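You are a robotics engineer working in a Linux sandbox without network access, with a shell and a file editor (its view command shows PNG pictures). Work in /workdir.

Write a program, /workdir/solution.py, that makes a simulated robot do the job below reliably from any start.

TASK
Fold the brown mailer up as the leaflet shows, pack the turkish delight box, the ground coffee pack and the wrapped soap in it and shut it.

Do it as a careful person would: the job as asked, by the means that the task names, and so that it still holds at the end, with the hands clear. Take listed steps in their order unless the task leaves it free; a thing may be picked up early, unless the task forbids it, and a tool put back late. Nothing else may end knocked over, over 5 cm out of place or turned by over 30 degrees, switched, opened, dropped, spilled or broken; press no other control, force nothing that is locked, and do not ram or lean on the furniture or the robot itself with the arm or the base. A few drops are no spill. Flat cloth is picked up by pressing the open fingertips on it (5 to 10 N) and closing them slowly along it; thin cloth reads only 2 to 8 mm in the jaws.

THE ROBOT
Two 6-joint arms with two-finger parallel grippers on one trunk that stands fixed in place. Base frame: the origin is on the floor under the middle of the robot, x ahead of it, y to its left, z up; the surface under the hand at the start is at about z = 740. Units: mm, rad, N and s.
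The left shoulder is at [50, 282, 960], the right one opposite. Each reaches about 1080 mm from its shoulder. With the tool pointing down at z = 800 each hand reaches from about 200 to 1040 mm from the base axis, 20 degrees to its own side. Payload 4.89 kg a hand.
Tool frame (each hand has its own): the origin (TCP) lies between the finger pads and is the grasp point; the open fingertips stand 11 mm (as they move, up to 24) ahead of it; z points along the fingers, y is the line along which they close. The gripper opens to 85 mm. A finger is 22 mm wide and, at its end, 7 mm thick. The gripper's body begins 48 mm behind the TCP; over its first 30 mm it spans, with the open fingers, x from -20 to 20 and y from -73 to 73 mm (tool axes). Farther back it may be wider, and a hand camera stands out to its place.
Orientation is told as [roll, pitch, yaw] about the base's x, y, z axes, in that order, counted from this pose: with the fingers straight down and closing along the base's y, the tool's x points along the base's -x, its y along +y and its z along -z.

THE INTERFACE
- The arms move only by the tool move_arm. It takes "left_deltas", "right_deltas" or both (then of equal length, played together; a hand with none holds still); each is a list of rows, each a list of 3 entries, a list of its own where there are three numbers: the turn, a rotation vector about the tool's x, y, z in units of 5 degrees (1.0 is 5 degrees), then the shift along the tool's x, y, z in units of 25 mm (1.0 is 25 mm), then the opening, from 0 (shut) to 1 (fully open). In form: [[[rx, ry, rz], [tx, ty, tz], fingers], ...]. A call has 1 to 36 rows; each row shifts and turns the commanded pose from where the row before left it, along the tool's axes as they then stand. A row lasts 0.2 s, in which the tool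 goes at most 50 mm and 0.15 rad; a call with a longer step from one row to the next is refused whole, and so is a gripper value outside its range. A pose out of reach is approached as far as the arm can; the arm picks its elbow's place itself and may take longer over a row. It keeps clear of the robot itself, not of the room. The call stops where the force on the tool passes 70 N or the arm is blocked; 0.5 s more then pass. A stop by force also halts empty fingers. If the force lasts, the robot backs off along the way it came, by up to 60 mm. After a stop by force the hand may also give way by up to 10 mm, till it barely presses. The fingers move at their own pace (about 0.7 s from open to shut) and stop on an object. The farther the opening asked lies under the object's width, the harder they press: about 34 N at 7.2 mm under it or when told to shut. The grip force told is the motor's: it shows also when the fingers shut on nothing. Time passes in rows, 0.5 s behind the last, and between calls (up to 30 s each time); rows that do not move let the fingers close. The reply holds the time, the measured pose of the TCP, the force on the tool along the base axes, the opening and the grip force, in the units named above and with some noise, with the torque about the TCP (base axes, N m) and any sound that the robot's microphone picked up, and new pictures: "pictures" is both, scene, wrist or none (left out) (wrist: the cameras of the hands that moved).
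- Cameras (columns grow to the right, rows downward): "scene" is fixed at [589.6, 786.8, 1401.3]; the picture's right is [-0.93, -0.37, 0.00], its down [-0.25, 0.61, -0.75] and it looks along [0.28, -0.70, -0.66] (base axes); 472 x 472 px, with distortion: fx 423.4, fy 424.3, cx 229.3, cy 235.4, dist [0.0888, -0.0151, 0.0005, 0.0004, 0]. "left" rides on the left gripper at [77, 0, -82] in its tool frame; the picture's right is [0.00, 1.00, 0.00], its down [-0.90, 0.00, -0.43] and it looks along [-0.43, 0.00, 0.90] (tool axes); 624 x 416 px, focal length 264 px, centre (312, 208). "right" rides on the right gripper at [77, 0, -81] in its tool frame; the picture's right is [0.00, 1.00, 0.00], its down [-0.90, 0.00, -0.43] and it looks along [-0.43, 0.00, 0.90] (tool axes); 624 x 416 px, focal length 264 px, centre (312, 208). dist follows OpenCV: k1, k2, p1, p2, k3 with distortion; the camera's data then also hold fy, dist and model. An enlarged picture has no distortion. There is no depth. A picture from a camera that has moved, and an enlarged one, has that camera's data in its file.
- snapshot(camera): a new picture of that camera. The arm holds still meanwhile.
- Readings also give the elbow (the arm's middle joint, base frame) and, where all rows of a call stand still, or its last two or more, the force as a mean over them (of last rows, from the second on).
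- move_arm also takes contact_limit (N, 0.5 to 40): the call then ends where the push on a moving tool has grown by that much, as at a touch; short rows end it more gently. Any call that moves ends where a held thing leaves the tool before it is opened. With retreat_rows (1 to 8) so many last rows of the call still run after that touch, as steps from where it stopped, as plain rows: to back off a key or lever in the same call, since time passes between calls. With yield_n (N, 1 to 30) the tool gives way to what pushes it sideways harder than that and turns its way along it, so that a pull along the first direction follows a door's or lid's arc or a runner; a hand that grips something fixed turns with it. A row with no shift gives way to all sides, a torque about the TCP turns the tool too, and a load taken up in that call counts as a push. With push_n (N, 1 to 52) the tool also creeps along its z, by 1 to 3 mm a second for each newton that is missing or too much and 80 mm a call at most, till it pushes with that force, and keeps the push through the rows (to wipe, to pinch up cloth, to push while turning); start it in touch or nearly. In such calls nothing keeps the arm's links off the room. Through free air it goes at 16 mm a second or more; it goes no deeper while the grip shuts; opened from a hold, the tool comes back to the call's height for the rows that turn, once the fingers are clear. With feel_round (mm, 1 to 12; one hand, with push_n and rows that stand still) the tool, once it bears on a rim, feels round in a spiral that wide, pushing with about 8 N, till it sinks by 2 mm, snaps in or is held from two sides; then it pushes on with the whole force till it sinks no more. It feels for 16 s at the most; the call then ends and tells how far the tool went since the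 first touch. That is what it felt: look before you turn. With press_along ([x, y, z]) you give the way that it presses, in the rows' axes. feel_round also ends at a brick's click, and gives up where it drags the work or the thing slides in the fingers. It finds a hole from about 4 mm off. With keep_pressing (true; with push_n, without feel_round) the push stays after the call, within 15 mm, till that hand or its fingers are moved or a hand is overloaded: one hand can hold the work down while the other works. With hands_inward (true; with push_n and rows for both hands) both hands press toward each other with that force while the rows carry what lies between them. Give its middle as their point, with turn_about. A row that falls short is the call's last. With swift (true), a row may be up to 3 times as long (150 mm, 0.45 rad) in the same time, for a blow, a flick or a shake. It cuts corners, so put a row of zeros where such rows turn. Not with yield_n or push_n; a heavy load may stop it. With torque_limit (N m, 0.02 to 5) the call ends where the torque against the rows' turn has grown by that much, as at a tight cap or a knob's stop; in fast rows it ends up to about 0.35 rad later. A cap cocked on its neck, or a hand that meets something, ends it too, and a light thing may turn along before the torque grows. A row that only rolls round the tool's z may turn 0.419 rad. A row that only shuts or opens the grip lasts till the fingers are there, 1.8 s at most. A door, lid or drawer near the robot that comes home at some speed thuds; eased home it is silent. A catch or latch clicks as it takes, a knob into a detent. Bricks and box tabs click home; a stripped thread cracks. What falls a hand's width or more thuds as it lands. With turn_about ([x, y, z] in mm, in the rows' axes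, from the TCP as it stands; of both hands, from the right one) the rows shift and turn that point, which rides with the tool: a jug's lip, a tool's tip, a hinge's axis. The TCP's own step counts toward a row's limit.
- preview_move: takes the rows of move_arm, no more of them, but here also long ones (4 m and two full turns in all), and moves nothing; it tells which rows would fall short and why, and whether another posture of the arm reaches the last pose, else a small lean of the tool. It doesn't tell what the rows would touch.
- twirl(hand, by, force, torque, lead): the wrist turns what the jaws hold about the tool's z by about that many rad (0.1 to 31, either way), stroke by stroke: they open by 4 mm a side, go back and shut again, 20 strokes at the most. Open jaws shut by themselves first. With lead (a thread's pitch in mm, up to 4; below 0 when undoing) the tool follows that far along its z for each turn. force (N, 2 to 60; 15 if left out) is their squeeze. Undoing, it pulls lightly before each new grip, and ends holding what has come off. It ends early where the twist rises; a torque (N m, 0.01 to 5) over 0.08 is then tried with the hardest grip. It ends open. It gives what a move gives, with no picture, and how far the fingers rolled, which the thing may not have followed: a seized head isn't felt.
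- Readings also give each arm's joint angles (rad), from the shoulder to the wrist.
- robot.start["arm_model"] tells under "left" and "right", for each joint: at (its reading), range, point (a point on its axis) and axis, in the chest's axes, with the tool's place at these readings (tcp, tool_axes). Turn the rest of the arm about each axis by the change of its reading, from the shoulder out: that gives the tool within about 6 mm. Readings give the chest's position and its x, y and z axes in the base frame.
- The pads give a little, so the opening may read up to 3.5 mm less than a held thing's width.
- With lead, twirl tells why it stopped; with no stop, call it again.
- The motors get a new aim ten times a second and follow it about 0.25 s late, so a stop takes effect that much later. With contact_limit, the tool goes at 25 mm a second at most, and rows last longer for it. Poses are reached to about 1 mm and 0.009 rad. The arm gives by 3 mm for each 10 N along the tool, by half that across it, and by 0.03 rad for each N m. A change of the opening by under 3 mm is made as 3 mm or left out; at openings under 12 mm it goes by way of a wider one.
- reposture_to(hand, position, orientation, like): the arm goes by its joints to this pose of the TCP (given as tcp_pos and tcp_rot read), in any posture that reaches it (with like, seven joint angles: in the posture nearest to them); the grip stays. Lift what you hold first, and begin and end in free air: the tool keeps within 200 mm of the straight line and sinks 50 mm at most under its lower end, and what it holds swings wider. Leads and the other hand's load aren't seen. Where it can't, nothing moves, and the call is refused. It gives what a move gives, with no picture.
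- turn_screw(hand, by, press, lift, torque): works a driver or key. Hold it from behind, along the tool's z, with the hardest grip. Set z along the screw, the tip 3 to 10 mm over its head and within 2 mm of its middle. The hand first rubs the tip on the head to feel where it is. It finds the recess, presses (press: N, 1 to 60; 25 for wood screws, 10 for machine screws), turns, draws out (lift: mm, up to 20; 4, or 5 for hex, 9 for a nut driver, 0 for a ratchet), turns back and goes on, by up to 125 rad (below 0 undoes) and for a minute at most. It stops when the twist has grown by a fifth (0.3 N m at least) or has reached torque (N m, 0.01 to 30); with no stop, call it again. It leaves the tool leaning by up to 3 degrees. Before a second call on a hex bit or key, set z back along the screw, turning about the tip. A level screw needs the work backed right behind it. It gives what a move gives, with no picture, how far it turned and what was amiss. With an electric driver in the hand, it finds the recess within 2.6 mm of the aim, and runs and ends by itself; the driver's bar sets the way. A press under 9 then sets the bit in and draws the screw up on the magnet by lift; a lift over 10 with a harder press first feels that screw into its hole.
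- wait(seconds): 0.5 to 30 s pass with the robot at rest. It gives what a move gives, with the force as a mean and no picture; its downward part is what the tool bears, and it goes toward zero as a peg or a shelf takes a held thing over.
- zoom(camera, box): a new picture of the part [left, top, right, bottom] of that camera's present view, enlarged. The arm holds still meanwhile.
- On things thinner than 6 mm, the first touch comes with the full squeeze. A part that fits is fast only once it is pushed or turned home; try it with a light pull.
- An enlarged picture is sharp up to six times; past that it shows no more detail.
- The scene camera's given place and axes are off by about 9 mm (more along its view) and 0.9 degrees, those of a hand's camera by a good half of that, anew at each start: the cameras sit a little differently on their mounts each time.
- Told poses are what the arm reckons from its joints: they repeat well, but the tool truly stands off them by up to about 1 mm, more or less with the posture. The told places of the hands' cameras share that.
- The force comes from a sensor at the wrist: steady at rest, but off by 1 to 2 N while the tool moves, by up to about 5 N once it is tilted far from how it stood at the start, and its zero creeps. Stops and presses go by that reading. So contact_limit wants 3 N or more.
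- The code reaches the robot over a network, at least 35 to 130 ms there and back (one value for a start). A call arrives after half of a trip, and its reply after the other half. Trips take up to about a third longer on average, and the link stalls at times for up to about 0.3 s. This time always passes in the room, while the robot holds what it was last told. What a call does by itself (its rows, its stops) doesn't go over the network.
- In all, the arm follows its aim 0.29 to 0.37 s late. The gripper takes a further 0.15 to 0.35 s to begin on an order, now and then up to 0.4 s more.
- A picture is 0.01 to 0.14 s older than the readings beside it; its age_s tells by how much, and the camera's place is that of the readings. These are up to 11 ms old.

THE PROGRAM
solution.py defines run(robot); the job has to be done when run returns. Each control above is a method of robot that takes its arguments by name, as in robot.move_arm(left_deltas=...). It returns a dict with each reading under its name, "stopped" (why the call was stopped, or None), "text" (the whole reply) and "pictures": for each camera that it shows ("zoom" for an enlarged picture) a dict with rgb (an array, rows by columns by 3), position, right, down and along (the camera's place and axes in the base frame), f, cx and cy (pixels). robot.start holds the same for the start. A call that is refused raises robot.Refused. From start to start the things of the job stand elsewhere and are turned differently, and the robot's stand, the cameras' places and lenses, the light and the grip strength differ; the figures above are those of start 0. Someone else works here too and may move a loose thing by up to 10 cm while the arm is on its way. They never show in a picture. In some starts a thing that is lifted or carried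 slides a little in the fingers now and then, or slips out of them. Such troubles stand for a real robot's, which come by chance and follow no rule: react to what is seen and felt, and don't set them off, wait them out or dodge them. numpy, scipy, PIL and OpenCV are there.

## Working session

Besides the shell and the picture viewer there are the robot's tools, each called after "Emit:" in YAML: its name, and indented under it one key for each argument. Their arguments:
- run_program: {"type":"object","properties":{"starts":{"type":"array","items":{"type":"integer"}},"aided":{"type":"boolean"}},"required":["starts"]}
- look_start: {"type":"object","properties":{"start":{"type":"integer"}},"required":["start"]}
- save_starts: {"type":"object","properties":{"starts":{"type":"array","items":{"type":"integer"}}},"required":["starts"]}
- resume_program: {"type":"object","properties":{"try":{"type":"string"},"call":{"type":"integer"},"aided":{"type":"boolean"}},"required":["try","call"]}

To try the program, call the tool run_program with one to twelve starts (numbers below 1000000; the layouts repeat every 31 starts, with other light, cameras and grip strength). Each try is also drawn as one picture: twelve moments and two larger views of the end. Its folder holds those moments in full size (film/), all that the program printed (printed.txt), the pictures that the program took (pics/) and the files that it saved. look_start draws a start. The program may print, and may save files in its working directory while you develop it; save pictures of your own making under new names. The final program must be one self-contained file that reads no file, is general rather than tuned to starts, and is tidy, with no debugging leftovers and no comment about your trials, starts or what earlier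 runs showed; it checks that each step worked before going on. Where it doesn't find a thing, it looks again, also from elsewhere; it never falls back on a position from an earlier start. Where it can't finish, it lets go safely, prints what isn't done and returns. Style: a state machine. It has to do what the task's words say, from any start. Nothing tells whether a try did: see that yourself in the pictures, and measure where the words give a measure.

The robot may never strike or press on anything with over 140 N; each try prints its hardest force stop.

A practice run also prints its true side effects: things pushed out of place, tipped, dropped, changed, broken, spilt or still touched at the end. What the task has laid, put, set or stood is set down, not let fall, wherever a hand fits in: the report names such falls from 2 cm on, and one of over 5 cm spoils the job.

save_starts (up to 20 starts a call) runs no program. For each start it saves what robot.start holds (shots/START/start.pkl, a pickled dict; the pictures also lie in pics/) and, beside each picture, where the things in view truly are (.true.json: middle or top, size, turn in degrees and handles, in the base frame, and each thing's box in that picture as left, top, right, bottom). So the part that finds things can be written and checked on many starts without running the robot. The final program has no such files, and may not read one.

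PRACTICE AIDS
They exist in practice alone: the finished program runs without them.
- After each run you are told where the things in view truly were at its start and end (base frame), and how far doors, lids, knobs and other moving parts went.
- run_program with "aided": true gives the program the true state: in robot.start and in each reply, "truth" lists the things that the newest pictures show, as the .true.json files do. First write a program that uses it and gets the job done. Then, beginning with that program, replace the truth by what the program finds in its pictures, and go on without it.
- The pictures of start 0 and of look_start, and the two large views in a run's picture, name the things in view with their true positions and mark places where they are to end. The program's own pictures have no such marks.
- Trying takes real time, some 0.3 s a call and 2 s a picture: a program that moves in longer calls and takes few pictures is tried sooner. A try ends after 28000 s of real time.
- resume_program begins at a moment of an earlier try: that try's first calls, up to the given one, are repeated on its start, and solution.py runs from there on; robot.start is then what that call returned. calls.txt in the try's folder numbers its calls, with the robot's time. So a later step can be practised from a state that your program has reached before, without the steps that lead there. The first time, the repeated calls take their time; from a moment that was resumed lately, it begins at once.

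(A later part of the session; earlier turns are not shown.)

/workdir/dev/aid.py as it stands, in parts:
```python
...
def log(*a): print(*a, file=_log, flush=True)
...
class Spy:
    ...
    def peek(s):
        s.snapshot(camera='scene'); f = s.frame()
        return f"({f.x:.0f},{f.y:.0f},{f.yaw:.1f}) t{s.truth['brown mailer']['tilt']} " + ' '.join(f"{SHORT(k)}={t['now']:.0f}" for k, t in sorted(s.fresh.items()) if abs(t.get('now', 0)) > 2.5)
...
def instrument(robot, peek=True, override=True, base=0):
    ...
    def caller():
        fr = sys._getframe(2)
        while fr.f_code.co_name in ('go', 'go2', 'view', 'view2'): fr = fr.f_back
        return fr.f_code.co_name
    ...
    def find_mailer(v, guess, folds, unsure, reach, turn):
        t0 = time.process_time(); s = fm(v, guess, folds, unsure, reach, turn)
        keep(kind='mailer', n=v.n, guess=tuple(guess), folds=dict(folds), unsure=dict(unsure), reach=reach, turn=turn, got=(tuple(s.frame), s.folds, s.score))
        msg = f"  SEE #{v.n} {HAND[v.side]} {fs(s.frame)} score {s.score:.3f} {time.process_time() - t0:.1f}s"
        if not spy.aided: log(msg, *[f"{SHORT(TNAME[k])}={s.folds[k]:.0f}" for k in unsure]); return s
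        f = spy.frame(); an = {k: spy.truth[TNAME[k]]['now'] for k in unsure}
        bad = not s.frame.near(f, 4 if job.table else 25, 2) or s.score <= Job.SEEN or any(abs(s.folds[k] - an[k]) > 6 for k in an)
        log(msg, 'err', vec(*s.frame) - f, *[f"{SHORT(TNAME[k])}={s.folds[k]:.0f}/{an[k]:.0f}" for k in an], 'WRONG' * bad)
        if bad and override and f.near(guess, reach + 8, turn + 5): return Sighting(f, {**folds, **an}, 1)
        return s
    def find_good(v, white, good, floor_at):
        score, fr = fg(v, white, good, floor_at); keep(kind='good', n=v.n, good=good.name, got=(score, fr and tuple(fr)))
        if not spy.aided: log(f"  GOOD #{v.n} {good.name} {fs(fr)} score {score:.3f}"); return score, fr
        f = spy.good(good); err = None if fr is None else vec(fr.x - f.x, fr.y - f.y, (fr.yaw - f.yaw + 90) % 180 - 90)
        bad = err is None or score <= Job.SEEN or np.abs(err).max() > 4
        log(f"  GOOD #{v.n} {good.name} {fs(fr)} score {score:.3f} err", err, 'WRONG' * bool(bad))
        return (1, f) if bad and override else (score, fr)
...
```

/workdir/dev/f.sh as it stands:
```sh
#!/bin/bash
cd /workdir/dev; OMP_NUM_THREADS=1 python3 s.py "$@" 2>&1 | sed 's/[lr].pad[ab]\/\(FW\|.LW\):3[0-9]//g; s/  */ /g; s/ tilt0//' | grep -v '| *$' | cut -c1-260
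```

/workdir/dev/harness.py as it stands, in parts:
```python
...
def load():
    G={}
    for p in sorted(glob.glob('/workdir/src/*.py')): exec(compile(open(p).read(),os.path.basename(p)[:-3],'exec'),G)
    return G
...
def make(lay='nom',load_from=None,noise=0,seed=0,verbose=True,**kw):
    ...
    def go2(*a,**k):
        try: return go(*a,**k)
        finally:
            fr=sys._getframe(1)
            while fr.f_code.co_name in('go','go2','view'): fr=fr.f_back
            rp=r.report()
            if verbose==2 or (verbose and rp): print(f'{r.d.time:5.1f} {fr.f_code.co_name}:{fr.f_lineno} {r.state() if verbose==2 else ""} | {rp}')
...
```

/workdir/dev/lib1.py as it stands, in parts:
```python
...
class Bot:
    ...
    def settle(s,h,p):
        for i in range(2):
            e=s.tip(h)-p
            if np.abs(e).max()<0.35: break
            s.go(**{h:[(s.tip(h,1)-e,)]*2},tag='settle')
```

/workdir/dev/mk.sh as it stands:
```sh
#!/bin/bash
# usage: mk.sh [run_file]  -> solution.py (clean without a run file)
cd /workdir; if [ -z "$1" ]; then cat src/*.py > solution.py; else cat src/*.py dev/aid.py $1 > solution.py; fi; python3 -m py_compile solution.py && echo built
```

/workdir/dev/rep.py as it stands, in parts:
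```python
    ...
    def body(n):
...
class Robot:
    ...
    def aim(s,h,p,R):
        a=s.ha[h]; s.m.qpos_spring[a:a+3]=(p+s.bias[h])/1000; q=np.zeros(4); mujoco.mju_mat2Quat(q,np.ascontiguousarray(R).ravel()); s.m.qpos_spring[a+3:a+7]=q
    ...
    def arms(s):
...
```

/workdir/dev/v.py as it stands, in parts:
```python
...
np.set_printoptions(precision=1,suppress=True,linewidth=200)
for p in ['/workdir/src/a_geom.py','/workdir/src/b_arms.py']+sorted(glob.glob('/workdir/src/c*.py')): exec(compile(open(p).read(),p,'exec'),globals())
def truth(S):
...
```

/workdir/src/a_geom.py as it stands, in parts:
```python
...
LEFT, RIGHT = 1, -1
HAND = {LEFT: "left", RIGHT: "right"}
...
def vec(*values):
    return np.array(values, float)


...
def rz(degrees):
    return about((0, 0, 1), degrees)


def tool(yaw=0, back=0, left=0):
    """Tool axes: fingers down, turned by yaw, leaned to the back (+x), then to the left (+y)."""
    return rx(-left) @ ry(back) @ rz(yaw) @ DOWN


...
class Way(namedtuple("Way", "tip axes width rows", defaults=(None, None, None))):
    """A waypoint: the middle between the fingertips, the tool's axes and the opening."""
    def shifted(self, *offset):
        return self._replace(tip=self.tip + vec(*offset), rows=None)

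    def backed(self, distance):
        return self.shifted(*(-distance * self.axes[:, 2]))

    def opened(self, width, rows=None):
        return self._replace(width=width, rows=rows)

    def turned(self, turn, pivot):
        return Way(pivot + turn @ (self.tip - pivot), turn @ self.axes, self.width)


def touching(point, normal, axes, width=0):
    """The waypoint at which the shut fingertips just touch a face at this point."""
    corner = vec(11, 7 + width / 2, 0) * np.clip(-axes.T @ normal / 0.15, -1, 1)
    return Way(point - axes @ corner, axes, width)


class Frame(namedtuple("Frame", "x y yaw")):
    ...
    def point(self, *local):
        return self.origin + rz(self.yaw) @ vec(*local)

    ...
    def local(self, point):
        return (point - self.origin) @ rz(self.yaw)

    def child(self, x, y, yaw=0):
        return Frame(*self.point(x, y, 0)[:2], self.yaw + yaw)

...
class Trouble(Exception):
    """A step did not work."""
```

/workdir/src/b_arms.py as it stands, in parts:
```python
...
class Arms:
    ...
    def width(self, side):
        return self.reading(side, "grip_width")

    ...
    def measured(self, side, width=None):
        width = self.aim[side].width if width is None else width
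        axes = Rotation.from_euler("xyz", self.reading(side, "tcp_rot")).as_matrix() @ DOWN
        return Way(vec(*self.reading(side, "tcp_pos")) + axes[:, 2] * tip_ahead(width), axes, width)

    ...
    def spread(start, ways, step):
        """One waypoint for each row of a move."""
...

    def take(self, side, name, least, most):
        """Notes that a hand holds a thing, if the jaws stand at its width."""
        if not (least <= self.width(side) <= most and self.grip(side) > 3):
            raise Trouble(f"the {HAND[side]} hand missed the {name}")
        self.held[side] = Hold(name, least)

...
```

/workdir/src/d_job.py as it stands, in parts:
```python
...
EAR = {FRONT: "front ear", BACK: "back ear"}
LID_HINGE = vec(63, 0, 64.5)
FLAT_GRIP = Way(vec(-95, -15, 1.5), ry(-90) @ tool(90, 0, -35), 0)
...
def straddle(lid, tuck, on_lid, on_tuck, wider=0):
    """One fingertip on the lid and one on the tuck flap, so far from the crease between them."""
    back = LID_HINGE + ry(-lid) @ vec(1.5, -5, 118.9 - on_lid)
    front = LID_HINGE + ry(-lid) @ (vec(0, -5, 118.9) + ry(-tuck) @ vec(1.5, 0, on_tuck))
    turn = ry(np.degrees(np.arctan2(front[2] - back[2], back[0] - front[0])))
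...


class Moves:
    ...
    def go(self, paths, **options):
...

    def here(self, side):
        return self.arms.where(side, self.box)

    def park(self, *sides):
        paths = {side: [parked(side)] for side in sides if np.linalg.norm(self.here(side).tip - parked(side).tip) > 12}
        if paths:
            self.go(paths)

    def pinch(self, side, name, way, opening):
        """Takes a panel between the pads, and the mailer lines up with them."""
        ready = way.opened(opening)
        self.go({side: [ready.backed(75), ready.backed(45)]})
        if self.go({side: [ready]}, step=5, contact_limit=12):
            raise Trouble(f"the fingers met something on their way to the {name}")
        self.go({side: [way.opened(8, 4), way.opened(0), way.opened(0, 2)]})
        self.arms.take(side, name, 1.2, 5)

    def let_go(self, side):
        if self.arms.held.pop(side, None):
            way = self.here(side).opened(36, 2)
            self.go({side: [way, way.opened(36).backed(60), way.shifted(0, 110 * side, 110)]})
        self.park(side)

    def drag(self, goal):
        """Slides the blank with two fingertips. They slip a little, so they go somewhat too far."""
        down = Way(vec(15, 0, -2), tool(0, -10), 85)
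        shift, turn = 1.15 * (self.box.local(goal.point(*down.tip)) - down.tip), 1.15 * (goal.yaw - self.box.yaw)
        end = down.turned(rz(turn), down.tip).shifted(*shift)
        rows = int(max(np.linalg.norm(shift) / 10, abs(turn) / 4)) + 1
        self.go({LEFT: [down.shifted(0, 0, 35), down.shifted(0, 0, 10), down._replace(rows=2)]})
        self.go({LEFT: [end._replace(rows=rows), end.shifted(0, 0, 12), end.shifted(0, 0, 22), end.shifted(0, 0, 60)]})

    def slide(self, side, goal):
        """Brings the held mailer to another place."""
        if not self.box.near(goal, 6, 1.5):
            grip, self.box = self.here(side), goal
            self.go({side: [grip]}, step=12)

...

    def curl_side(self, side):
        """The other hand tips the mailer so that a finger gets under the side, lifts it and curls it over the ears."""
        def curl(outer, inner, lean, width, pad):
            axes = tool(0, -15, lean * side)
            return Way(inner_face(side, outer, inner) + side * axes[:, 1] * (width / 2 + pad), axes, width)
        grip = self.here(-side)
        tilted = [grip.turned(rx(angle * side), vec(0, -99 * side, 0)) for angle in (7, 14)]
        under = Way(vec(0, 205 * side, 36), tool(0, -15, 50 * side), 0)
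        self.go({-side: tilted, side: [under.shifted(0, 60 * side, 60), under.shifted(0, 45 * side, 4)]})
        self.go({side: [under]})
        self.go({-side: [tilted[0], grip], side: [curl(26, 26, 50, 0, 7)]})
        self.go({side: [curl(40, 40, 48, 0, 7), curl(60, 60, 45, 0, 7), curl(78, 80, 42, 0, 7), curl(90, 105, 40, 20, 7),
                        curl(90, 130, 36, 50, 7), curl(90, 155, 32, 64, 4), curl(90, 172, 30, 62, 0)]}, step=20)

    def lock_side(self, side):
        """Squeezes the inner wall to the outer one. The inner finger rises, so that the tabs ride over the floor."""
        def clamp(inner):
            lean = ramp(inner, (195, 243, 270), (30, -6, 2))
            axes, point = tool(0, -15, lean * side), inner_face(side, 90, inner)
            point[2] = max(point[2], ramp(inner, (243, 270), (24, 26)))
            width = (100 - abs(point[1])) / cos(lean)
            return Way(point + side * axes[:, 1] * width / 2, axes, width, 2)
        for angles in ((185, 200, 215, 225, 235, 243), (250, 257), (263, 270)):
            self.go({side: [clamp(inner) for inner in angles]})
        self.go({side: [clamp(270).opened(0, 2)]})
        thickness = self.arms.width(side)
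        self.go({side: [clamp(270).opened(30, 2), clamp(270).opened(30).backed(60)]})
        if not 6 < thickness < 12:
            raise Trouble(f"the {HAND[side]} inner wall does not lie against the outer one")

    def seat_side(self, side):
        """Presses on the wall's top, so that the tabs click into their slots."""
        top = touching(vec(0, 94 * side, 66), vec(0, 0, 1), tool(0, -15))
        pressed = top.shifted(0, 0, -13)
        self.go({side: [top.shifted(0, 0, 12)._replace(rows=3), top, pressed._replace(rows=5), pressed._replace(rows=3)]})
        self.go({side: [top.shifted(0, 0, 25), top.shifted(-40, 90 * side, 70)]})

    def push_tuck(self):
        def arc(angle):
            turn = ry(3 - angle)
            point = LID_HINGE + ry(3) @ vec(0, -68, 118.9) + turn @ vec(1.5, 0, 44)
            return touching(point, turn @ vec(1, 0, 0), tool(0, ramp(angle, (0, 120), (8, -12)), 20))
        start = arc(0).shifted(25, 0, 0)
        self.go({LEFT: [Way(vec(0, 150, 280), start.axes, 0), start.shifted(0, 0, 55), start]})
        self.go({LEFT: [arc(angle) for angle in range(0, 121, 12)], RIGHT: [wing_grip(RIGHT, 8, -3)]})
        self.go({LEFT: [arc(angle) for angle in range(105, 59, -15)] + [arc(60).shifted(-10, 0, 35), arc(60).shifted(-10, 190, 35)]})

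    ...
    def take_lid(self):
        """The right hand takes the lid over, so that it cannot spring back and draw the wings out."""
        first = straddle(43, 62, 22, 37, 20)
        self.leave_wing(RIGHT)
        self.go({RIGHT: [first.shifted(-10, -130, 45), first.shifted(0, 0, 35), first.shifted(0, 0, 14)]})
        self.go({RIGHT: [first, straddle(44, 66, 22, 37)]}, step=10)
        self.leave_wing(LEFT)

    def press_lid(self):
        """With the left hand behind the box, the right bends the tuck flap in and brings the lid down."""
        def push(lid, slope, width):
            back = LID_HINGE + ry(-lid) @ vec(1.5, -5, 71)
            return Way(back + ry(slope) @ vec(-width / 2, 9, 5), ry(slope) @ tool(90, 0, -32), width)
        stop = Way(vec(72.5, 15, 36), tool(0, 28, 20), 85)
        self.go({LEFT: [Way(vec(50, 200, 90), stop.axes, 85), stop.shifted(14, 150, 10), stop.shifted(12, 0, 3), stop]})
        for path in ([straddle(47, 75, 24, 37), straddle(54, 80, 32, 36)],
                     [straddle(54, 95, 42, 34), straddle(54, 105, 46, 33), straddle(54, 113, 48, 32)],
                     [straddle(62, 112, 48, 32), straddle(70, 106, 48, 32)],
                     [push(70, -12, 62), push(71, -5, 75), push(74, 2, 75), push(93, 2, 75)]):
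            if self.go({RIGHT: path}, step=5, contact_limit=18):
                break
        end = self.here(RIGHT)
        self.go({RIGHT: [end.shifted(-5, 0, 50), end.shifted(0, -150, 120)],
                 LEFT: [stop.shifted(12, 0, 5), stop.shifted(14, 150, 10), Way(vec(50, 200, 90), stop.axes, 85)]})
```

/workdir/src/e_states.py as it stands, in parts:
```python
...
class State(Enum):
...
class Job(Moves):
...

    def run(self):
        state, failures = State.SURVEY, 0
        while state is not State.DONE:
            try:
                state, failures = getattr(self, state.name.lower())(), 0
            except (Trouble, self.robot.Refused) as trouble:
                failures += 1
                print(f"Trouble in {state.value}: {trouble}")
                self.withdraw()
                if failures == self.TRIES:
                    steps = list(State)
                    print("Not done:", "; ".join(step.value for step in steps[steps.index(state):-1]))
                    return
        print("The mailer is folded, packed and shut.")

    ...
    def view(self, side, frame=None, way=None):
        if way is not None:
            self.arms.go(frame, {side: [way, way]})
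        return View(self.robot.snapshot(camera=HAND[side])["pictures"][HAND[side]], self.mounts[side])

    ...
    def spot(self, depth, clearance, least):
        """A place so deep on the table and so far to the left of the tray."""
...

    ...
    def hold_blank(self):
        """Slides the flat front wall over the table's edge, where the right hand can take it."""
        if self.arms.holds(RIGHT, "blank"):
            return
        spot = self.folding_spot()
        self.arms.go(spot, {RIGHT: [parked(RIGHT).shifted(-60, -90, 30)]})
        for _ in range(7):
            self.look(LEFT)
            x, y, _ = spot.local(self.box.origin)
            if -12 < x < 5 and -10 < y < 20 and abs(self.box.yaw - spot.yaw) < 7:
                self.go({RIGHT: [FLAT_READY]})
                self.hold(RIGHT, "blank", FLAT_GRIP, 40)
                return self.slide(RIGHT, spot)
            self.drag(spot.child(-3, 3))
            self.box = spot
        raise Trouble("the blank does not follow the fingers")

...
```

View /workdir/m.png

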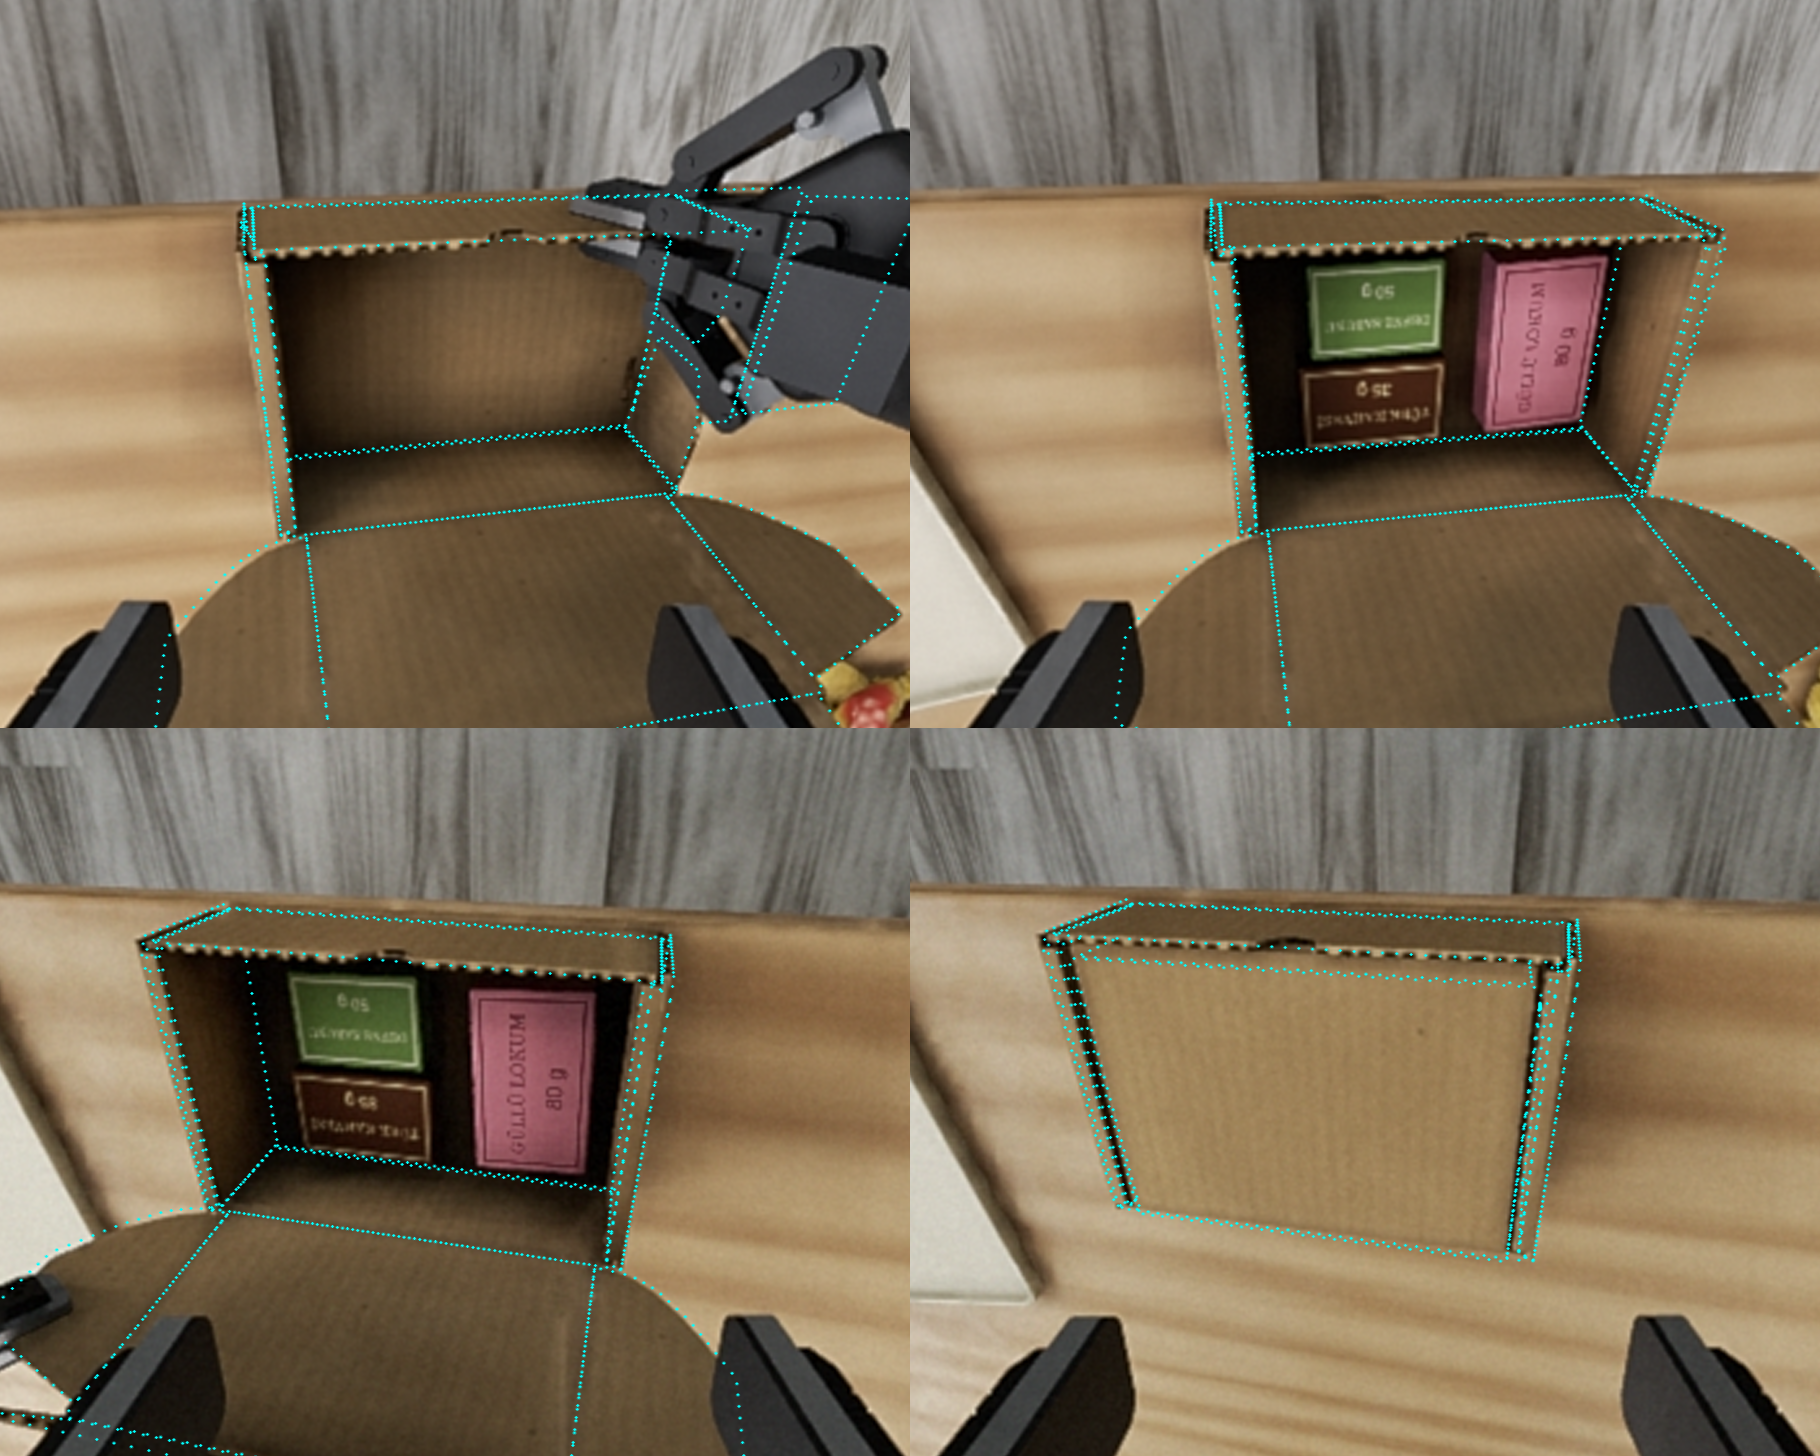

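```bash
cd /workdir
python3 - <<'E'
def sub(p,*pairs):
    s=open(p).read()
    for a,b in zip(pairs[::2],pairs[1::2]):
        assert s.count(a)==1,(p,a,s.count(a)); s=s.replace(a,b)
    open(p,'w').write(s)
open('dev/ed.py','w').write('''def sub(p,*pairs):
    p='/workdir/'+p; s=open(p).read()
    for a,b in zip(pairs[::2],pairs[1::2]):
        assert s.count(a)==1,(p,a,s.count(a)); s=s.replace(a,b)
    open(p,'w').write(s)
def between(p,a,b,new):
    p='/workdir/'+p; s=open(p).read(); i=s.index(a); j=s.index(b,i) if b else len(s); open(p,'w').write(s[:i]+new+s[j:])
''')
exec(open('dev/ed.py').read())
sub('src/b_arms.py','''    def take(self, side''','''    def settle(self, frame, paths):
        """A move that ends in free air, where the reckoned pose is pulled towards the measured one."""
        self.go(frame, {side: ways + ways[-1:] for side, ways in paths.items()})
        for side in paths:
            self.aim[side] = self.spread(self.measured(side), [self.aim[side]._replace(rows=3)], 1)[0]

    def take(self, side''')
sub('src/d_job.py','''    def here(self, side):''','''    def settle(self, paths):
        self.arms.settle(self.box, paths)

    def here(self, side):''',
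'''        if paths:
            self.go(paths)''','''        if paths:
            self.settle(paths)''',
'''self.go({side: [ready.backed(75), ready.backed(45)]})''','''self.settle({side: [ready.backed(75), ready.backed(45)]})''',
'LID_HINGE = vec(63, 0, 64.5)','LID_HINGE = vec(61.5, 0, 64.5)',
'''self.go({RIGHT: [first.shifted(-10, -130, 45), first.shifted(0, 0, 35), first.shifted(0, 0, 14)]})''','''self.settle({RIGHT: [first.shifted(-10, -130, 45), first.shifted(0, 0, 35), first.shifted(0, 0, 14)]})''',
'''straddle(54, 113, 48, 32)],
                     [straddle(62, 112, 48, 32), straddle(70, 106, 48, 32)],''','''straddle(54, 118, 48, 32)],
                     [straddle(62, 117, 48, 32), straddle(70, 108, 48, 32)],''',
'''    def curl_side(self, side):''','''    def press_back_ear(self, side):
        """Presses on the ear's top edge, which draws the back wall upright."""
        way = touching(vec(30, 97 * side, 57), vec(0, 0, 1), tool(-90 * side, -15))
        self.go({side: [way.shifted(-30, 20 * side, 70), way.shifted(0, 0, 22)]})
        self.go({side: [way.shifted(0, 0, -4)]}, step=4, contact_limit=7)
        self.go({side: [way.shifted(0, 0, 25), way.shifted(-40, 70 * side, 70)]})

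    def curl_side(self, side):''')
between('src/d_job.py','''        self.go({side: [clamp(270).opened(0, 2)]})''','    def push_tuck','''
    def seat_side(self, side):
        """While the fingers hold the two walls together, the palm presses on their top till the tabs are in their slots."""
        over = Way(vec(38, 95 * side, 36), tool(0, -45), 15)
        self.go({side: [over]}, step=10)
        self.go({side: [over.opened(8, 2), over.opened(8, 2)]})
        thickness = self.arms.width(side)
        if thickness < 13:
            self.go({side: [over.opened(8).shifted(0, 0, -34)]}, step=2, contact_limit=30)
        free = self.here(side).shifted(0, 0, 5).opened(30)
        self.go({side: [free._replace(rows=3), free.backed(40), free.backed(60).shifted(0, 0, 50), free.shifted(-60, 90 * side, 110)]})
        if not 6 < thickness < 13:
            raise Trouble(f"the {HAND[side]} inner wall does not lie against the outer one")

''')
sub('src/e_states.py','''            self.arms.go(frame, {side: [way, way]})''','''            self.arms.settle(frame, {side: [way]})''',
'''            x, y, _ = spot.local(self.box.origin)
            if -12 < x < 5 and -10 < y < 20 and abs(self.box.yaw - spot.yaw) < 7:
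''','''            x, y, _ = spot.local(self.box.point(*FLAT_GRIP.tip)) - FLAT_GRIP.tip
            if -13 < x < 4 and -30 < y < 50 and -15 < self.box.yaw - spot.yaw < 28:
''',
'''            self.drag(spot.child(-3, 3))
            self.box = spot
''','''            self.drag(spot.child(-4, 0 if np.hypot(x, y) > 8 else 60))
''',
'''        self.park(side)
        self.curl_side(side)''','''        if self.folds["back"] < 86:
            self.press_back_ear(side)
        self.park(side)
        self.curl_side(side)''')
between('src/d_job.py','    def drag(self, goal):','    def slide(','''    def drag(self, goal):
        """Slides the blank with two fingertips, which slip: it lags a little, and turns only as it travels."""
        down = Way(vec(15, 0, -2), tool(0, -10), 85)
        travel = np.linalg.norm(goal.origin - self.box.origin)
        turn = np.clip(goal.yaw - self.box.yaw, -0.14 * travel, 0.14 * travel)
        shift = self.box.local(goal.point(*FLAT_GRIP.tip)) - FLAT_GRIP.turned(rz(turn), down.tip).tip
        end = down.turned(rz(2.4 * turn), down.tip).shifted(*(shift * (1.17 + 5 / np.linalg.norm(shift))))
        self.go({LEFT: [down.shifted(0, 0, 35), down.shifted(0, 0, 10), down._replace(rows=2)]})
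        self.go({LEFT: [end._replace(rows=int(np.linalg.norm(shift) / 9) + 2), end.shifted(0, 0, 12), end.shifted(0, 0, 22), end.shifted(0, 0, 60)]})
        self.box = self.box.child(*shift[:2], turn)

''')
sub('dev/aid.py',"'WRONG' * bad)","'WRONG' * bool(bad))","('go', 'go2', 'view', 'view2')","('go', 'go2', 'view', 'view2', 'settle')")
sub('dev/harness.py',"('go','go2','view')","('go','go2','view','settle')")
E
dev/f.sh nom - survey,raise_back v=2 | head -14; dev/f.sh far earsR roll_sides=sideR v=2 film=1.2 t0=1 'views=((250,20),)' half=170 'off=(0,-50,60)'
```

```text
== survey 16s (751.0,225.0,-0.0) th36.0 State.RAISE_BACK
 21.3 drag:95 (751.0,225.0,-0.0) th36.0 | l.pada/base:11 l.padb/base:11
 25.4 drag:96 (602.6,269.8,-0.0) th3.8 | l.pada/base:43 l.padb/base:30
 29.7 drag:95 (602.6,269.8,-0.0) th3.8 | l.pada/base:11 l.padb/base:11
 32.0 drag:96 (637.8,232.7,0.0) th-3.3 | l.pada/base:25 l.padb/base:37
 47.0 bend_back_wall:111 (637.1,234.7,0.0) th-0.2 | l.pada/BW:11
 51.1 swing:108 (648.5,234.8,35.6) th-0.2 tilt35 BW=34 | l.pada/BW:12
== raise_back 58s (637.1,234.8,0.0) th-0.1 BW=35 State.STAND_BACK
delight[ 73.3 -354.7 13.5] -90 coffee[ 138.4 -449.6 12.5] -90 soap[ 198.3 -349.6 12.5] -90
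153.7 curl_side:185 (736.8,312.4,21.5) th-0.1 tilt12 FW=90 BW=91 LID=3 LFE=86 LBE=87 LOW=11 RFE=87 RBE=87 | r.folla/RIW:22
154.4 curl_side:186 (737.1,307.4,0.5) th-0.0 FW=90 BW=91 LID=3 LFE=86 LBE=87 LOW=2 RFE=87 RBE=88 ROW=25 RWT=5 RIW=5 | r.folla/RIW:4 r.carriera/RIW:1
157.1 curl_side:187 (737.0,308.3,4.4) th0.1 tilt3 FW=90 BW=90 LID=2 LFE=86 LBE=87 LOW=3 RFE=90 RBE=90 ROW=90 RWT=85 RIW=7 RLW=7 | r.carriera/RIW:29 r.pada/RIW:8 r.folla/RIW:7
159.8 lock_side:199 (736.9,309.7,0.8) th-0.2 FW=90 BW=91 LID=3 LFE=86 LBE=87 LOW=2 RFE=90 RBE=90 ROW=90 RWT=105 RIW=53 RLW=7 | r.pada/RIW:2 r.padb/ROW:3
160.9 lock_side:199 (736.9,308.3,0.4) th-0.3 FW=90 BW=91 LFE=86 LBE=87 LOW=2 RFE=90 RBE=90 ROW=89 RWT=91 RIW=73 RLW=7 | r.padb/ROW:12 r.pada/RIW:16
162.0 lock_side:199 (737.0,308.0,0.5) th-0.4 FW=90 BW=90 LID=3 LFE=86 LBE=87 LOW=2 RFE=90 RBE=90 ROW=90 RWT=71 RIW=107 RLW=8 | r.padb/ROW:15 r.pada/RIW:22
163.1 seat_side:204 (737.2,309.2,0.6) th-0.1 tilt1 FW=89 BW=90 LID=3 LFE=86 LBE=86 LOW=2 RFE=90 RBE=90 ROW=90 RWT=71 RIW=108 RLW=8 | r.pada/RIW:9
164.2 seat_side:205 (737.1,308.1,0.8) th-0.3 tilt1 FW=89 BW=90 LID=3 LFE=86 LBE=86 LOW=2 RFE=90 RBE=90 ROW=90 RWT=78 RIW=102 RLW=8 | r.pada/RIW:10 r.padb/ROW:4
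166.8 seat_side:208 (736.9,308.5,0.6) th-0.3 FW=90 BW=91 LID=3 LFE=86 LBE=86 LOW=2 RFE=90 RBE=90 ROW=90 RWT=93 RIW=87 RLW=8 | r.padb/ROW:6 r.pada/RIW:10 r.palm/RWT:21
== roll_sides=sideR 170s (737.0,309.0,0.6) th-0.1 FW=90 BW=91 LID=3 LFE=85 LBE=86 LOW=2 RFE=90 RBE=90 ROW=90 RWT=92 RIW=87 RLW=8 State.ROLL_SIDES
delight[ 73.4 -328.8 14.5] -90 coffee[ 138.6 -423.8 14.1] -90 soap[ 198.4 -323.7 13.9] -90
```

```bash
cd /workdir; cat >> dev/aid.py <<'E'
def resumed(robot, line, **k):
    n, name, D, held = eval(line, {**globals(), 'array': np.array, 'np': np})
    job, spy = instrument(robot, base=n, **k); job.__dict__.update(D); job.arms.held = held
    if spy.aided: log(spy.peek())
    return job, spy, State[name.upper()]
E
cat > dev/res.sh <<'E'
#!/bin/bash
# usage: res.sh RUN CALL [python lines run instead of job.run(state)]
cd /workdir; python3 - "$@" <<'P'
import sys
run,call=sys.argv[1:3]; body=sys.argv[3] if len(sys.argv)>3 else 'job.run(state)'
line=[l for l in open(f'runs/{run}/states.txt') if l.startswith(f'({call},')][0].strip()
open('/tmp/r_res.py','w').write(f"def run(robot):\n    job, spy, state = resumed(robot, {line!r})\n    job.TRIES = 2\n"+''.join('    '+l+'\n' for l in body.split('\n'))+"    if spy.aided: log(spy.peek())\n")
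P
dev/mk.sh /tmp/r_res.py
E
chmod +x dev/res.sh; python3 - <<'E'
exec(open('dev/ed.py').read())
sub('src/e_states.py','''    def run(self):
        state, failures = State.SURVEY, 0
''','''    def run(self, state=State.SURVEY):
        failures = 0
''')
E
cat > dev/lg.sh <<'E'
#!/bin/bash
# usage: lg.sh RUN FROM_REGEX TO_REGEX [sed-expression]
awk "/$2/{p=1} p&&/$3/&&n++>=0&&!/$2/{exit} p" /workdir/runs/$1/log.txt | sed "s/  */ /g; s/\[ /[/g; s/\. / /g; s/ t0 / /; s/; the commanded pose is now the measured one//; $4" | awk '/^[#=]/{printf "\n%s",$0;next}{printf " |%s",$0}' | cut -c1-${W:-250}; echo
E
chmod +x dev/lg.sh; dev/res.sh 021_start4 176; tail -4 solution.py | cut -c1-400
```

```text
built
    job, spy, state = resumed(robot, "(176, 'roll_sides', {'box': Frame(x=647.0, y=250.0, yaw=-3.0), 'mounts': {1: array([-3.6, -3.7,  3.4,  6.3,  3.8,  4.5]), -1: array([ -2. ,   1.1,   8.9,  -2.3, -12. ,   3.6])}, 'white': array([ 0. , -0.1]), 'table': Frame(x=np.float64(579.4880007733973), y=0, yaw=np.float64(-1.9202482232269176)), 'tray': Frame(x=np.float64(806.8368585414684), y=np.float64(-13
    job.TRIES = 2
    job.run(state)
    if spy.aided: log(spy.peek())
```

```bash
cd /workdir; python3 - <<'E'
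exec(open('dev/ed.py').read())
sub('dev/res.sh','''open('/tmp/r_res.py','w')''','''import re,pickle
exec(open('dev/v.py').read())
w=[d['white'] for d in pickle.load(open(f'runs/{run}/data.pkl','rb')) if d['kind']=='view'][-1]
line=re.sub(r"'white': array\\(.*?\\)",f"'white': array({w.tolist()})",line)
open('/tmp/r_res.py','w')''')
E
dev/res.sh 021_start4 176; tail -4 solution.py | cut -c200-400
```

```text
built
-12. ,   3.6])}, 'white': array([0.015591963529586791, -0.06522910594940184]), 'table': Frame(x=np.float64(579.4880007733973), y=0, yaw=np.float64(-1.9202482232269176)), 'tray': Frame(x=np.float64(806.
```

Emit:
resume_program:
  try: "021_start4"
  call: 176
  aided: true

```text
start 4: the program ran to its end; ended at 344 s after 121 calls; force stops 0; side effects: none; picture: runs/022_start4/film.png
truly, at the start (base frame, mm): brown mailer middle [754.0, 233.0, 741.0], turned -102.0 degrees; turkish delight box middle [762.0, -201.0, 755.0], turned 3.0 degrees; brown mailer inside top [758.0, 233.0, 743.0], turned -102.0 degrees; ground coffee pack middle [854.0, -132.0, 754.0], turned 3.0 degrees; wrapped soap middle [751.0, -77.0, 754.0], turned 3.0 degrees; brown mailer front wall middle [663.0, 253.0, 741.0], turned to 0.0 degrees (shut 90.0, open 0.0); cream goods tray middle [804.0, -139.0, 747.0], turned 3.0 degrees; brown mailer right front ear middle [639.0, 133.0, 741.0], turned to -0.0 degrees (shut 90.0, open 0.0); brown mailer left front ear middle [690.0, 372.0, 741.0], turned to -0.0 degrees (shut 90.0, open 0.0); brown mailer right inner wall middle [712.0, 39.0, 741.0], turned to 0.0 degrees (shut 90.0, open 0.0); brown mailer right wall top middle [719.0, 72.0, 741.0], turned to 0.0 degrees (shut 90.0, open 0.0); brown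 mailer right outer wall middle [727.0, 106.0, 741.0], turned to 0.0 degrees (shut 90.0, open 0.0); brown mailer left outer wall middle [781.0, 361.0, 741.0], turned to 0.0 degrees (shut 90.0, open 0.0); brown mailer left wall top middle [788.0, 395.0, 741.0], turned to 0.0 degrees (shut 90.0, open 0.0); brown mailer left inner wall middle [795.0, 428.0, 741.0], turned to 0.0 degrees (shut 90.0, open 0.0); brown mailer back wall middle [845.0, 214.0, 741.0], turned to -0.0 degrees (shut 90.0, open 0.0)
truly, at the end (base frame, mm): brown mailer middle [791.0, -282.0, 754.0], turned -176.0 degrees; turkish delight box middle [759.0, -197.0, 755.0], turned 3.0 degrees; ground coffee pack middle [854.0, -132.0, 754.0], turned 2.0 degrees; wrapped soap middle [751.0, -77.0, 754.0], turned 2.0 degrees; brown mailer right front ear middle [693.0, -262.0, 790.0], turned to 86.9 degrees (shut 90.0, open 0.0); cream goods tray middle [804.0, -139.0, 747.0], turned 3.0 degrees; brown mailer right wall top middle [654.0, -302.0, 804.0], turned to 42.4 degrees (shut 90.0, open 0.0); brown mailer right inner wall middle [682.0, -303.0, 820.0], turned to 63.9 degrees (shut 90.0, open 0.0); brown mailer front wall middle [787.0, -228.0, 796.0], turned to 90.0 degrees (shut 90.0, open 0.0); brown mailer right outer wall middle [673.0, -296.0, 777.0], turned to 50.0 degrees (shut 90.0, open 0.0); brown mailer right lid wing middle [687.0, -377.0, 862.0], turned to 1.1 degrees (shut 90.0, open 0.0); brown mailer lid middle [797.0, -369.0, 862.0], turned to -0.2 degrees (shut 90.0, open 0.0); brown mailer left wall top middle [887.0, -288.0, 816.0], turned to 87.2 degrees (shut 90.0, open 0.0); brown mailer back wall middle [796.0, -349.0, 773.0], turned to 88.7 degrees (shut 90.0, open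 0.0); brown mailer left inner wall middle [883.0, -282.0, 786.0], turned to 92.1 degrees (shut 90.0, open 0.0); brown mailer left outer wall middle [890.0, -281.0, 785.0], turned to 89.6 degrees (shut 90.0, open 0.0)
truly, parts that move: brown mailer front wall turns from 90 (shut) to 0 (open) degrees: 0 at the start, -0.4 to 162.3 on the way, 90 at the end; brown mailer right front ear turns from 90 (shut) to 0 (open) degrees: -0 at the start, -76.5 to 162.2 on the way, 86.9 at the end; brown mailer left front ear turns from 90 (shut) to 0 (open) degrees: -0 at the start, -76.5 to 164.3 on the way, 89.5 at the end; brown mailer right inner wall turns from 90 (shut) to 0 (open) degrees: 0 at the start, 0 to 110.9 on the way, 63.9 at the end; brown mailer right wall top turns from 90 (shut) to 0 (open) degrees: 0 at the start, 0 to 79.9 on the way, 42.4 at the end; brown mailer right outer wall turns from 90 (shut) to 0 (open) degrees: 0 at the start, 0 to 90.4 on the way, 50 at the end; brown mailer left outer wall turns from 90 (shut) to 0 (open) degrees: 0 at the start, -2.3 to 90.4 on the way, 89.6 at the end; brown mailer left wall top turns from 90 (shut) to 0 (open) degrees: 0 at the start, -0.8 to 94.9 on the way, 87.2 at the end
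Trouble in packing the goods: the right hand missed the turkish delight box
Trouble in packing the goods: the fingers met something on their way to the turkish delight box
Not done: packing the goods; creasing the tuck flap; shutting the lid
```

```bash
cd /workdir; W=230 dev/lg.sh 022_start4 '^== roll_sides at call 176' 'GOOD' 's/ [LR]FE=[0-9]*//g; s/ LBE=[0-9]*//g'
```

```text
(no output)
```

```bash
cd /workdir; head -3 runs/022_start4/log.txt | cut -c1-200; cat > dev/lg.sh <<'E'
#!/bin/bash
# usage: lg.sh RUN FROM_REGEX TO_REGEX [sed-expression]
awk "!p&&/$2/{p=1;print;next} p{print} p&&/$3/{exit}" /workdir/runs/$1/log.txt | sed "s/  */ /g; s/\[ /[/g; s/\. / /g; s/ t0 / /; s/; the commanded pose is now the measured one//; $4" | awk '/^[#=]/{printf "\n%s",$0;next}{printf " |%s",$0}' | cut -c1-${W:-250}; echo
E
W=230 dev/lg.sh 022_start4 '^== roll_sides' 'GOOD' 's/ [LR]FE=[0-9]*//g; s/ LBE=[0-9]*//g'
```

```text
(647,250,-3.0) t0 BW=79 FW=90 LBE=83 LFE=85 RFE=84
== roll_sides at call 177 t0
#178 t220 press_back_ear r:[ 37.6 -96.8  81.6] e[0.8 0.2 0.8] F[-0.2  0.2  0.3] w0.0

== roll_sides at call 177 t0
#178 t220 press_back_ear r:[37.6 -96.8 81.6] e[0.8 0.2 0.8] F[-0.2 0.2 0.3] w0.0 | (647,250,-2.6) BW=80 FW=90 RBE=82 | TEXT stopped in row 7 (right hand): the force on the tool changed by as much as was asked; the commanded pose n
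#180 t222 press_back_ear r:[37.4 -96.4 63.3] e[0 0 0.] F[-0.1 -0.1 0.7] w0.0 | (647,250,-2.6) BW=80 FW=90 RBE=82
#182 t224 press_back_ear r:[-3.2 -167.4 127.9] e[0 -0.4 -0.9] F[0.3 0.5 -0.1] w0.0 | (646,250,-3.0) BW=80 FW=90 RBE=82
#184 t227 park r:[-49.7 -201.1 174.4] e[0.3 -1.1 -0.6] F[-0.6 0.5 -0.3] w85.1
#185 t229 curl_side l:[-61.6 48.9 40.4] e[-0.2 0.3 -0.3] F[1.5 1 0.9] w2.9 r:[-0.3 -250.5 39.6] e[-0.3 -0.5 -0.4] F[-1.3 0 0.5] w0.0 | (647,253,-3.0) t14 BW=80 FW=90 LOW=13
#187 t230 curl_side r:[0.1 -206.3 35.9] e[0.1 -1.3 -0.1] F[-1.5 -2.7 0.2] w0.0 | (647,255,-3.0) t13 BW=80 FW=90 LOW=12 RBE=81
#189 t231 curl_side l:[-61.2 40.7 27.2] e[0.3 0.3 -0 ] F[0.7 2.3 0.2] w2.9 r:[-0.3 -208.2 45.1] e[-0.3 -0.7 -0.4] F[-0.9 0.1 -0.9] w0.0 | (647,250,-2.9) BW=80 FW=90 RBE=81 RIW=7 ROW=22 RWT=8
#191 t234 curl_side r:[0.2 -74.4 58.1] e[0.2 -1.2 0.1] F[-1.1 -1.4 1.8] w64.0 | (647,250,-2.6) BW=82 FW=90 RBE=94 RIW=13 ROW=90 RWT=70
#193 t238 lock_side r:[0.1 -86.7 25.8] e[0.1 -2 -0.2] F[1.1 -3.3 1.2] w31.4 | (647,251,-2.6) BW=83 FW=90 RBE=93 RIW=77 ROW=90 RWT=80
#195 t240 lock_side r:[-0.3 -90.6 24.8] e[-0.3 -0.7 -0.5] F[-0.4 -0.1 0.5] w20.8 | (647,250,-2.9) BW=83 FW=90 RBE=90 RIW=97 ROW=90 RWT=69 | TEXT stopped in row 4 (right hand): the held thing left the tool
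#198 t242 lock_side r:[0.2 -95.2 25.5] e[0.2 -0.1 -0.4] F[-0.9 0.4 0.4] w10.2 | (647,249,-2.9) BW=83 FW=90 RBE=90 RIW=110 ROW=90 RWT=69
#199 t242 lock_side r:[0.2 -95.2 25.5] e[0.2 -0.1 -0.4] F[-0.9 0.4 0.4] w10.2 | (647,249,-2.9) BW=83 FW=90 RBE=90 RIW=110 ROW=90 RWT=69
#201 t244 seat_side r:[37.9 -94.6 36.1] e[-0.1 0.4 0.1] F[-1.3 1.7 1.4] w14.1 | (647,249,-2.9) BW=83 FW=90 RBE=90 RIW=105 ROW=90 RWT=68
#203 t246 seat_side r:[38.3 -95.3 35.9] e[0.3 -0.3 -0.1] F[-0.3 -0.2 0.6] w9.3 | (647,250,-2.6) BW=83 FW=90 RBE=90 RIW=111 ROW=90 RWT=69 | TEXT stopped in row 11 (right hand): the force on the tool changed by as much as was asked;
#205 t249 seat_side r:[38.6 -95.4 35.5] e[0 0 0.] F[0.1 -0.4 0.9] w9.6 | (647,250,-2.6) BW=83 FW=90 RBE=90 RIW=108 ROW=90 RWT=72
#207 t252 seat_side r:[-20.7 -184.3 151 ] e[0.7 1 0.6] F[-0 0.2 0.2] w30.1 | (647,249,-2.9) BW=83 FW=90 RIW=107 ROW=90 RWT=72
#209 t253 look r:[-36.1 -69.5 225.9] e[1.9 0.5 0.9] F[-0.6 -0.4 0.4] w85.1 | SEE #210 right (646.1,248.5,-1.9) score 0.118 0.7s err [-0.9 -1.5 1 ] BW=81/83 ROW=90/90 
== roll_sides at call 211 t0
#212 t257 let_go l:[-59.8 153.1 137.9] e[-0.1 -0.2 0.3] F[0.2 0.4 -0.9] w35.8 | (647,250,-3.0) FW=90 RWT=72
#214 t260 park l:[-50 199.4 174.8] e[0 -0.6 -0.2] F[0.7 0.4 -1.3] w85.1
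#215 t261 look r:[-36.6 -69.6 224.8] e[1.4 0.4 -0.2] F[-0.4 0.2 0.1] w85.1 | SEE #216 right (646.0,248.9,-2.2) score 0.128 0.3s err [-1 -1.1 0.8] 
#218 t265 pinch r:[-61 -62.9 67.1] e[0.5 0.3 0.4] F[-0.8 -0.3 0.3] w50.6 | (647,250,-3.0) BW=83 FW=90 RBE=90 RIW=107 ROW=90 RWT=72
#220 t268 pinch r:[-61.6 -41.6 26.8] e[-0.1 0.4 -0.2] F[-1.1 0.2 0.6] w50.6 | (647,250,-3.0) BW=83 FW=90 RBE=90 RIW=107 ROW=90 RWT=72
#222 t270 pinch r:[-60.5 -41.2 29.2] e[1 0.8 2.2] F[-1 0.4 2.3] w3.2 | (648,250,-2.0) t1 BW=84 FW=88 RBE=89 RIW=85 ROW=86 RWT=51
#224 t272 look l:[-39.2 70 224.8] e[-1.2 -0 -0.2] F[-0.1 -0 0 ] w85.1 | SEE #225 left (649.0,250.6,-1.8) score 0.100 0.3s err [1 0.6 0.2] 
#227 t276 press_back_ear l:[37.6 96.5 81.3] e[0.9 -0.5 0.5] F[-0.3 0.8 -0.8] w0.0 | (647,251,-1.8) t1 BW=84 FW=88 RIW=85 ROW=86 RWT=51 | TEXT stopped in row 7 (left hand): the force on the tool changed by as much as was asked; the
#229 t278 press_back_ear l:[37.3 96.8 63.9] e[0 0 0.] F[-0.4 0.1 -0.3] w0.0 | (648,251,-1.8) t1 FW=87 RBE=89 RIW=85 ROW=86 RWT=51
#231 t280 press_back_ear l:[-3.7 167 128.6] e[-0.5 -0 -0.2] F[-0 0.5 -0.5] w0.0 | (648,251,-2.0) t1 BW=84 FW=87 RBE=89 RIW=84 ROW=86 RWT=52
#233 t283 park l:[-50.1 199.7 174.8] e[-0.1 -0.3 -0.2] F[0.9 0.5 -0.8] w85.1
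#234 t286 curl_side r:[-63.7 -51.2 42.6] e[-0 -0.5 -0.1] F[-0.7 1.2 1.9] w3.2 l:[0.3 250.2 39.9] e[0.3 0.2 -0.1] F[1.1 1.2 -1 ] w0.0 | (648,248,-1.8) t14 BW=84 FW=87 RBE=89 RIW=83 ROW=85 RWT=53
#236 t287 curl_side l:[-0.3 206 37 ] e[-0.3 1 1 ] F[1.6 7.4 -0.5] w0.0 | (648,246,-1.8) t13 BW=84 FW=87 RBE=89 RIW=83 ROW=85 RWT=54
#238 t288 curl_side r:[-63.1 -42.2 29.8] e[0.6 -0.3 0.1] F[-0.6 -0.4 3 ] w3.2 l:[0.1 207.1 44.9] e[0.1 -0.3 -0.7] F[0.8 1 -2.4] w0.0 | (648,251,-2.0) t1 BW=84 FW=87 LIW=7 LOW=23 LWT=8 RIW=82 ROW=85 RWT=54
#240 t292 curl_side l:[0.7 73.9 58.6] e[0.7 0.8 0.6] F[0.6 2.2 -0.4] w62.1 | (648,251,-2.0) t1 BW=84 FW=87 LIW=12 LOW=90 LWT=74 RIW=82 ROW=85 RWT=54
#242 t295 lock_side l:[0.9 86.5 26.4] e[0.9 1.8 0.4] F[0.9 5.3 0.1] w31.7 | (648,250,-2.3) t1 BW=85 FW=87 LIW=61 LOW=90 LWT=95 RIW=82 ROW=85 RWT=54
#244 t296 lock_side l:[0.9 91.1 27.6] e[0.9 1.2 2.3] F[0.4 4.1 5.2] w17.3 | (648,250,-2.3) t1 BW=85 FW=87 LIW=94 LOW=90 LWT=75 RIW=82 ROW=85 RWT=54
#246 t298 lock_side l:[0.1 94.8 26.1] e[0.1 -0.3 0.2] F[-0.6 -1.1 0.3] w12.8 | (648,251,-2.0) t1 BW=85 FW=87 LIW=105 LOW=90 LWT=70 RIW=82 ROW=85 RWT=54
#248 t300 seat_side l:[38.4 95.1 35.8] e[0.4 0.1 -0.2] F[-0.9 -0.2 -1.8] w15.4 | (648,251,-2.0) t1 BW=85 FW=87 LIW=105 LOW=90 LWT=70 RIW=82 ROW=85 RWT=54
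#250 t301 seat_side l:[38.1 95.1 36 ] e[0.1 0.1 -0 ] F[-0.8 2.1 -0.6] w10.2 | (648,251,-2.0) t1 BW=85 FW=87 LIW=109 LOW=90 LWT=69 RIW=82 ROW=85 RWT=54 | TEXT heard: click, click | stopped in row 14 (left hand): the force on the to
#252 t305 seat_side l:[37.7 95.4 22.4] e[0 0 0.] F[-2.5 1.2 3.3] w9.6 | (649,251,-2.3) BW=88 FW=87 LIW=91 LOW=90 LWT=89 RIW=82 ROW=85 RWT=55
#254 t307 seat_side l:[-21.8 184.7 137.9] e[0.5 -0.7 0.5] F[-0.7 0.2 -1.8] w30.4 | (649,251,-2.0) t1 BW=88 FW=87 LIW=92 LOW=90 LWT=88 RIW=82 ROW=85 RWT=55
#256 t309 look l:[-38.6 69.3 225.1] e[-0.6 -0.7 0.1] F[0.1 0.6 -1.1] w85.1 | SEE #257 left (650.6,250.5,-1.7) score 0.109 0.5s err [1.6 -0.5 0.3] BW=87/88 LOW=89/90 
== pack at call 258 t0
#259 t312 slide r:[-64.9 -41.5 29.1] e[-0.3 0.6 0.2] F[-0.7 1 1 ] w3.2 | (649,170,-2.0) t1 BW=88 FW=87 LIW=92 LWT=88 RIW=82 ROW=85 RWT=55
#261 t314 let_go r:[-64 -152.3 138.4] e[0.6 -0.2 -0.5] F[-1.1 -0.3 -1.5] w35.8 | (662,58,-2.0) t3 BW=88 FW=86 LIW=92 LOW=90 LWT=88 RIW=82 ROW=85 RWT=55
#263 t317 park r:[-48.8 -200.2 174.3] e[1.2 -0.2 -0.7] F[-0.6 0.8 -1.3] w85.1
#264 t319 park l:[-49 199.5 174.4] e[1 -0.5 -0.6] F[0.4 1 -0.5] w85.1
#265 t320 pick r:[84.3 -298.4 249.3] e[0.3 -0.2 -0.7] F[0.1 0.1 -0.8] w85.1 | (751,-237,87.8) t21 BW=88 FW=86 LIW=92 LOW=90 LWT=88 RIW=81 ROW=85 RWT=54 | delight[36.4 -9.6 15 ] y-85 coffee[108.8 -98.9 14 ] y5 t0 soap[159.9 6.1 14 
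```

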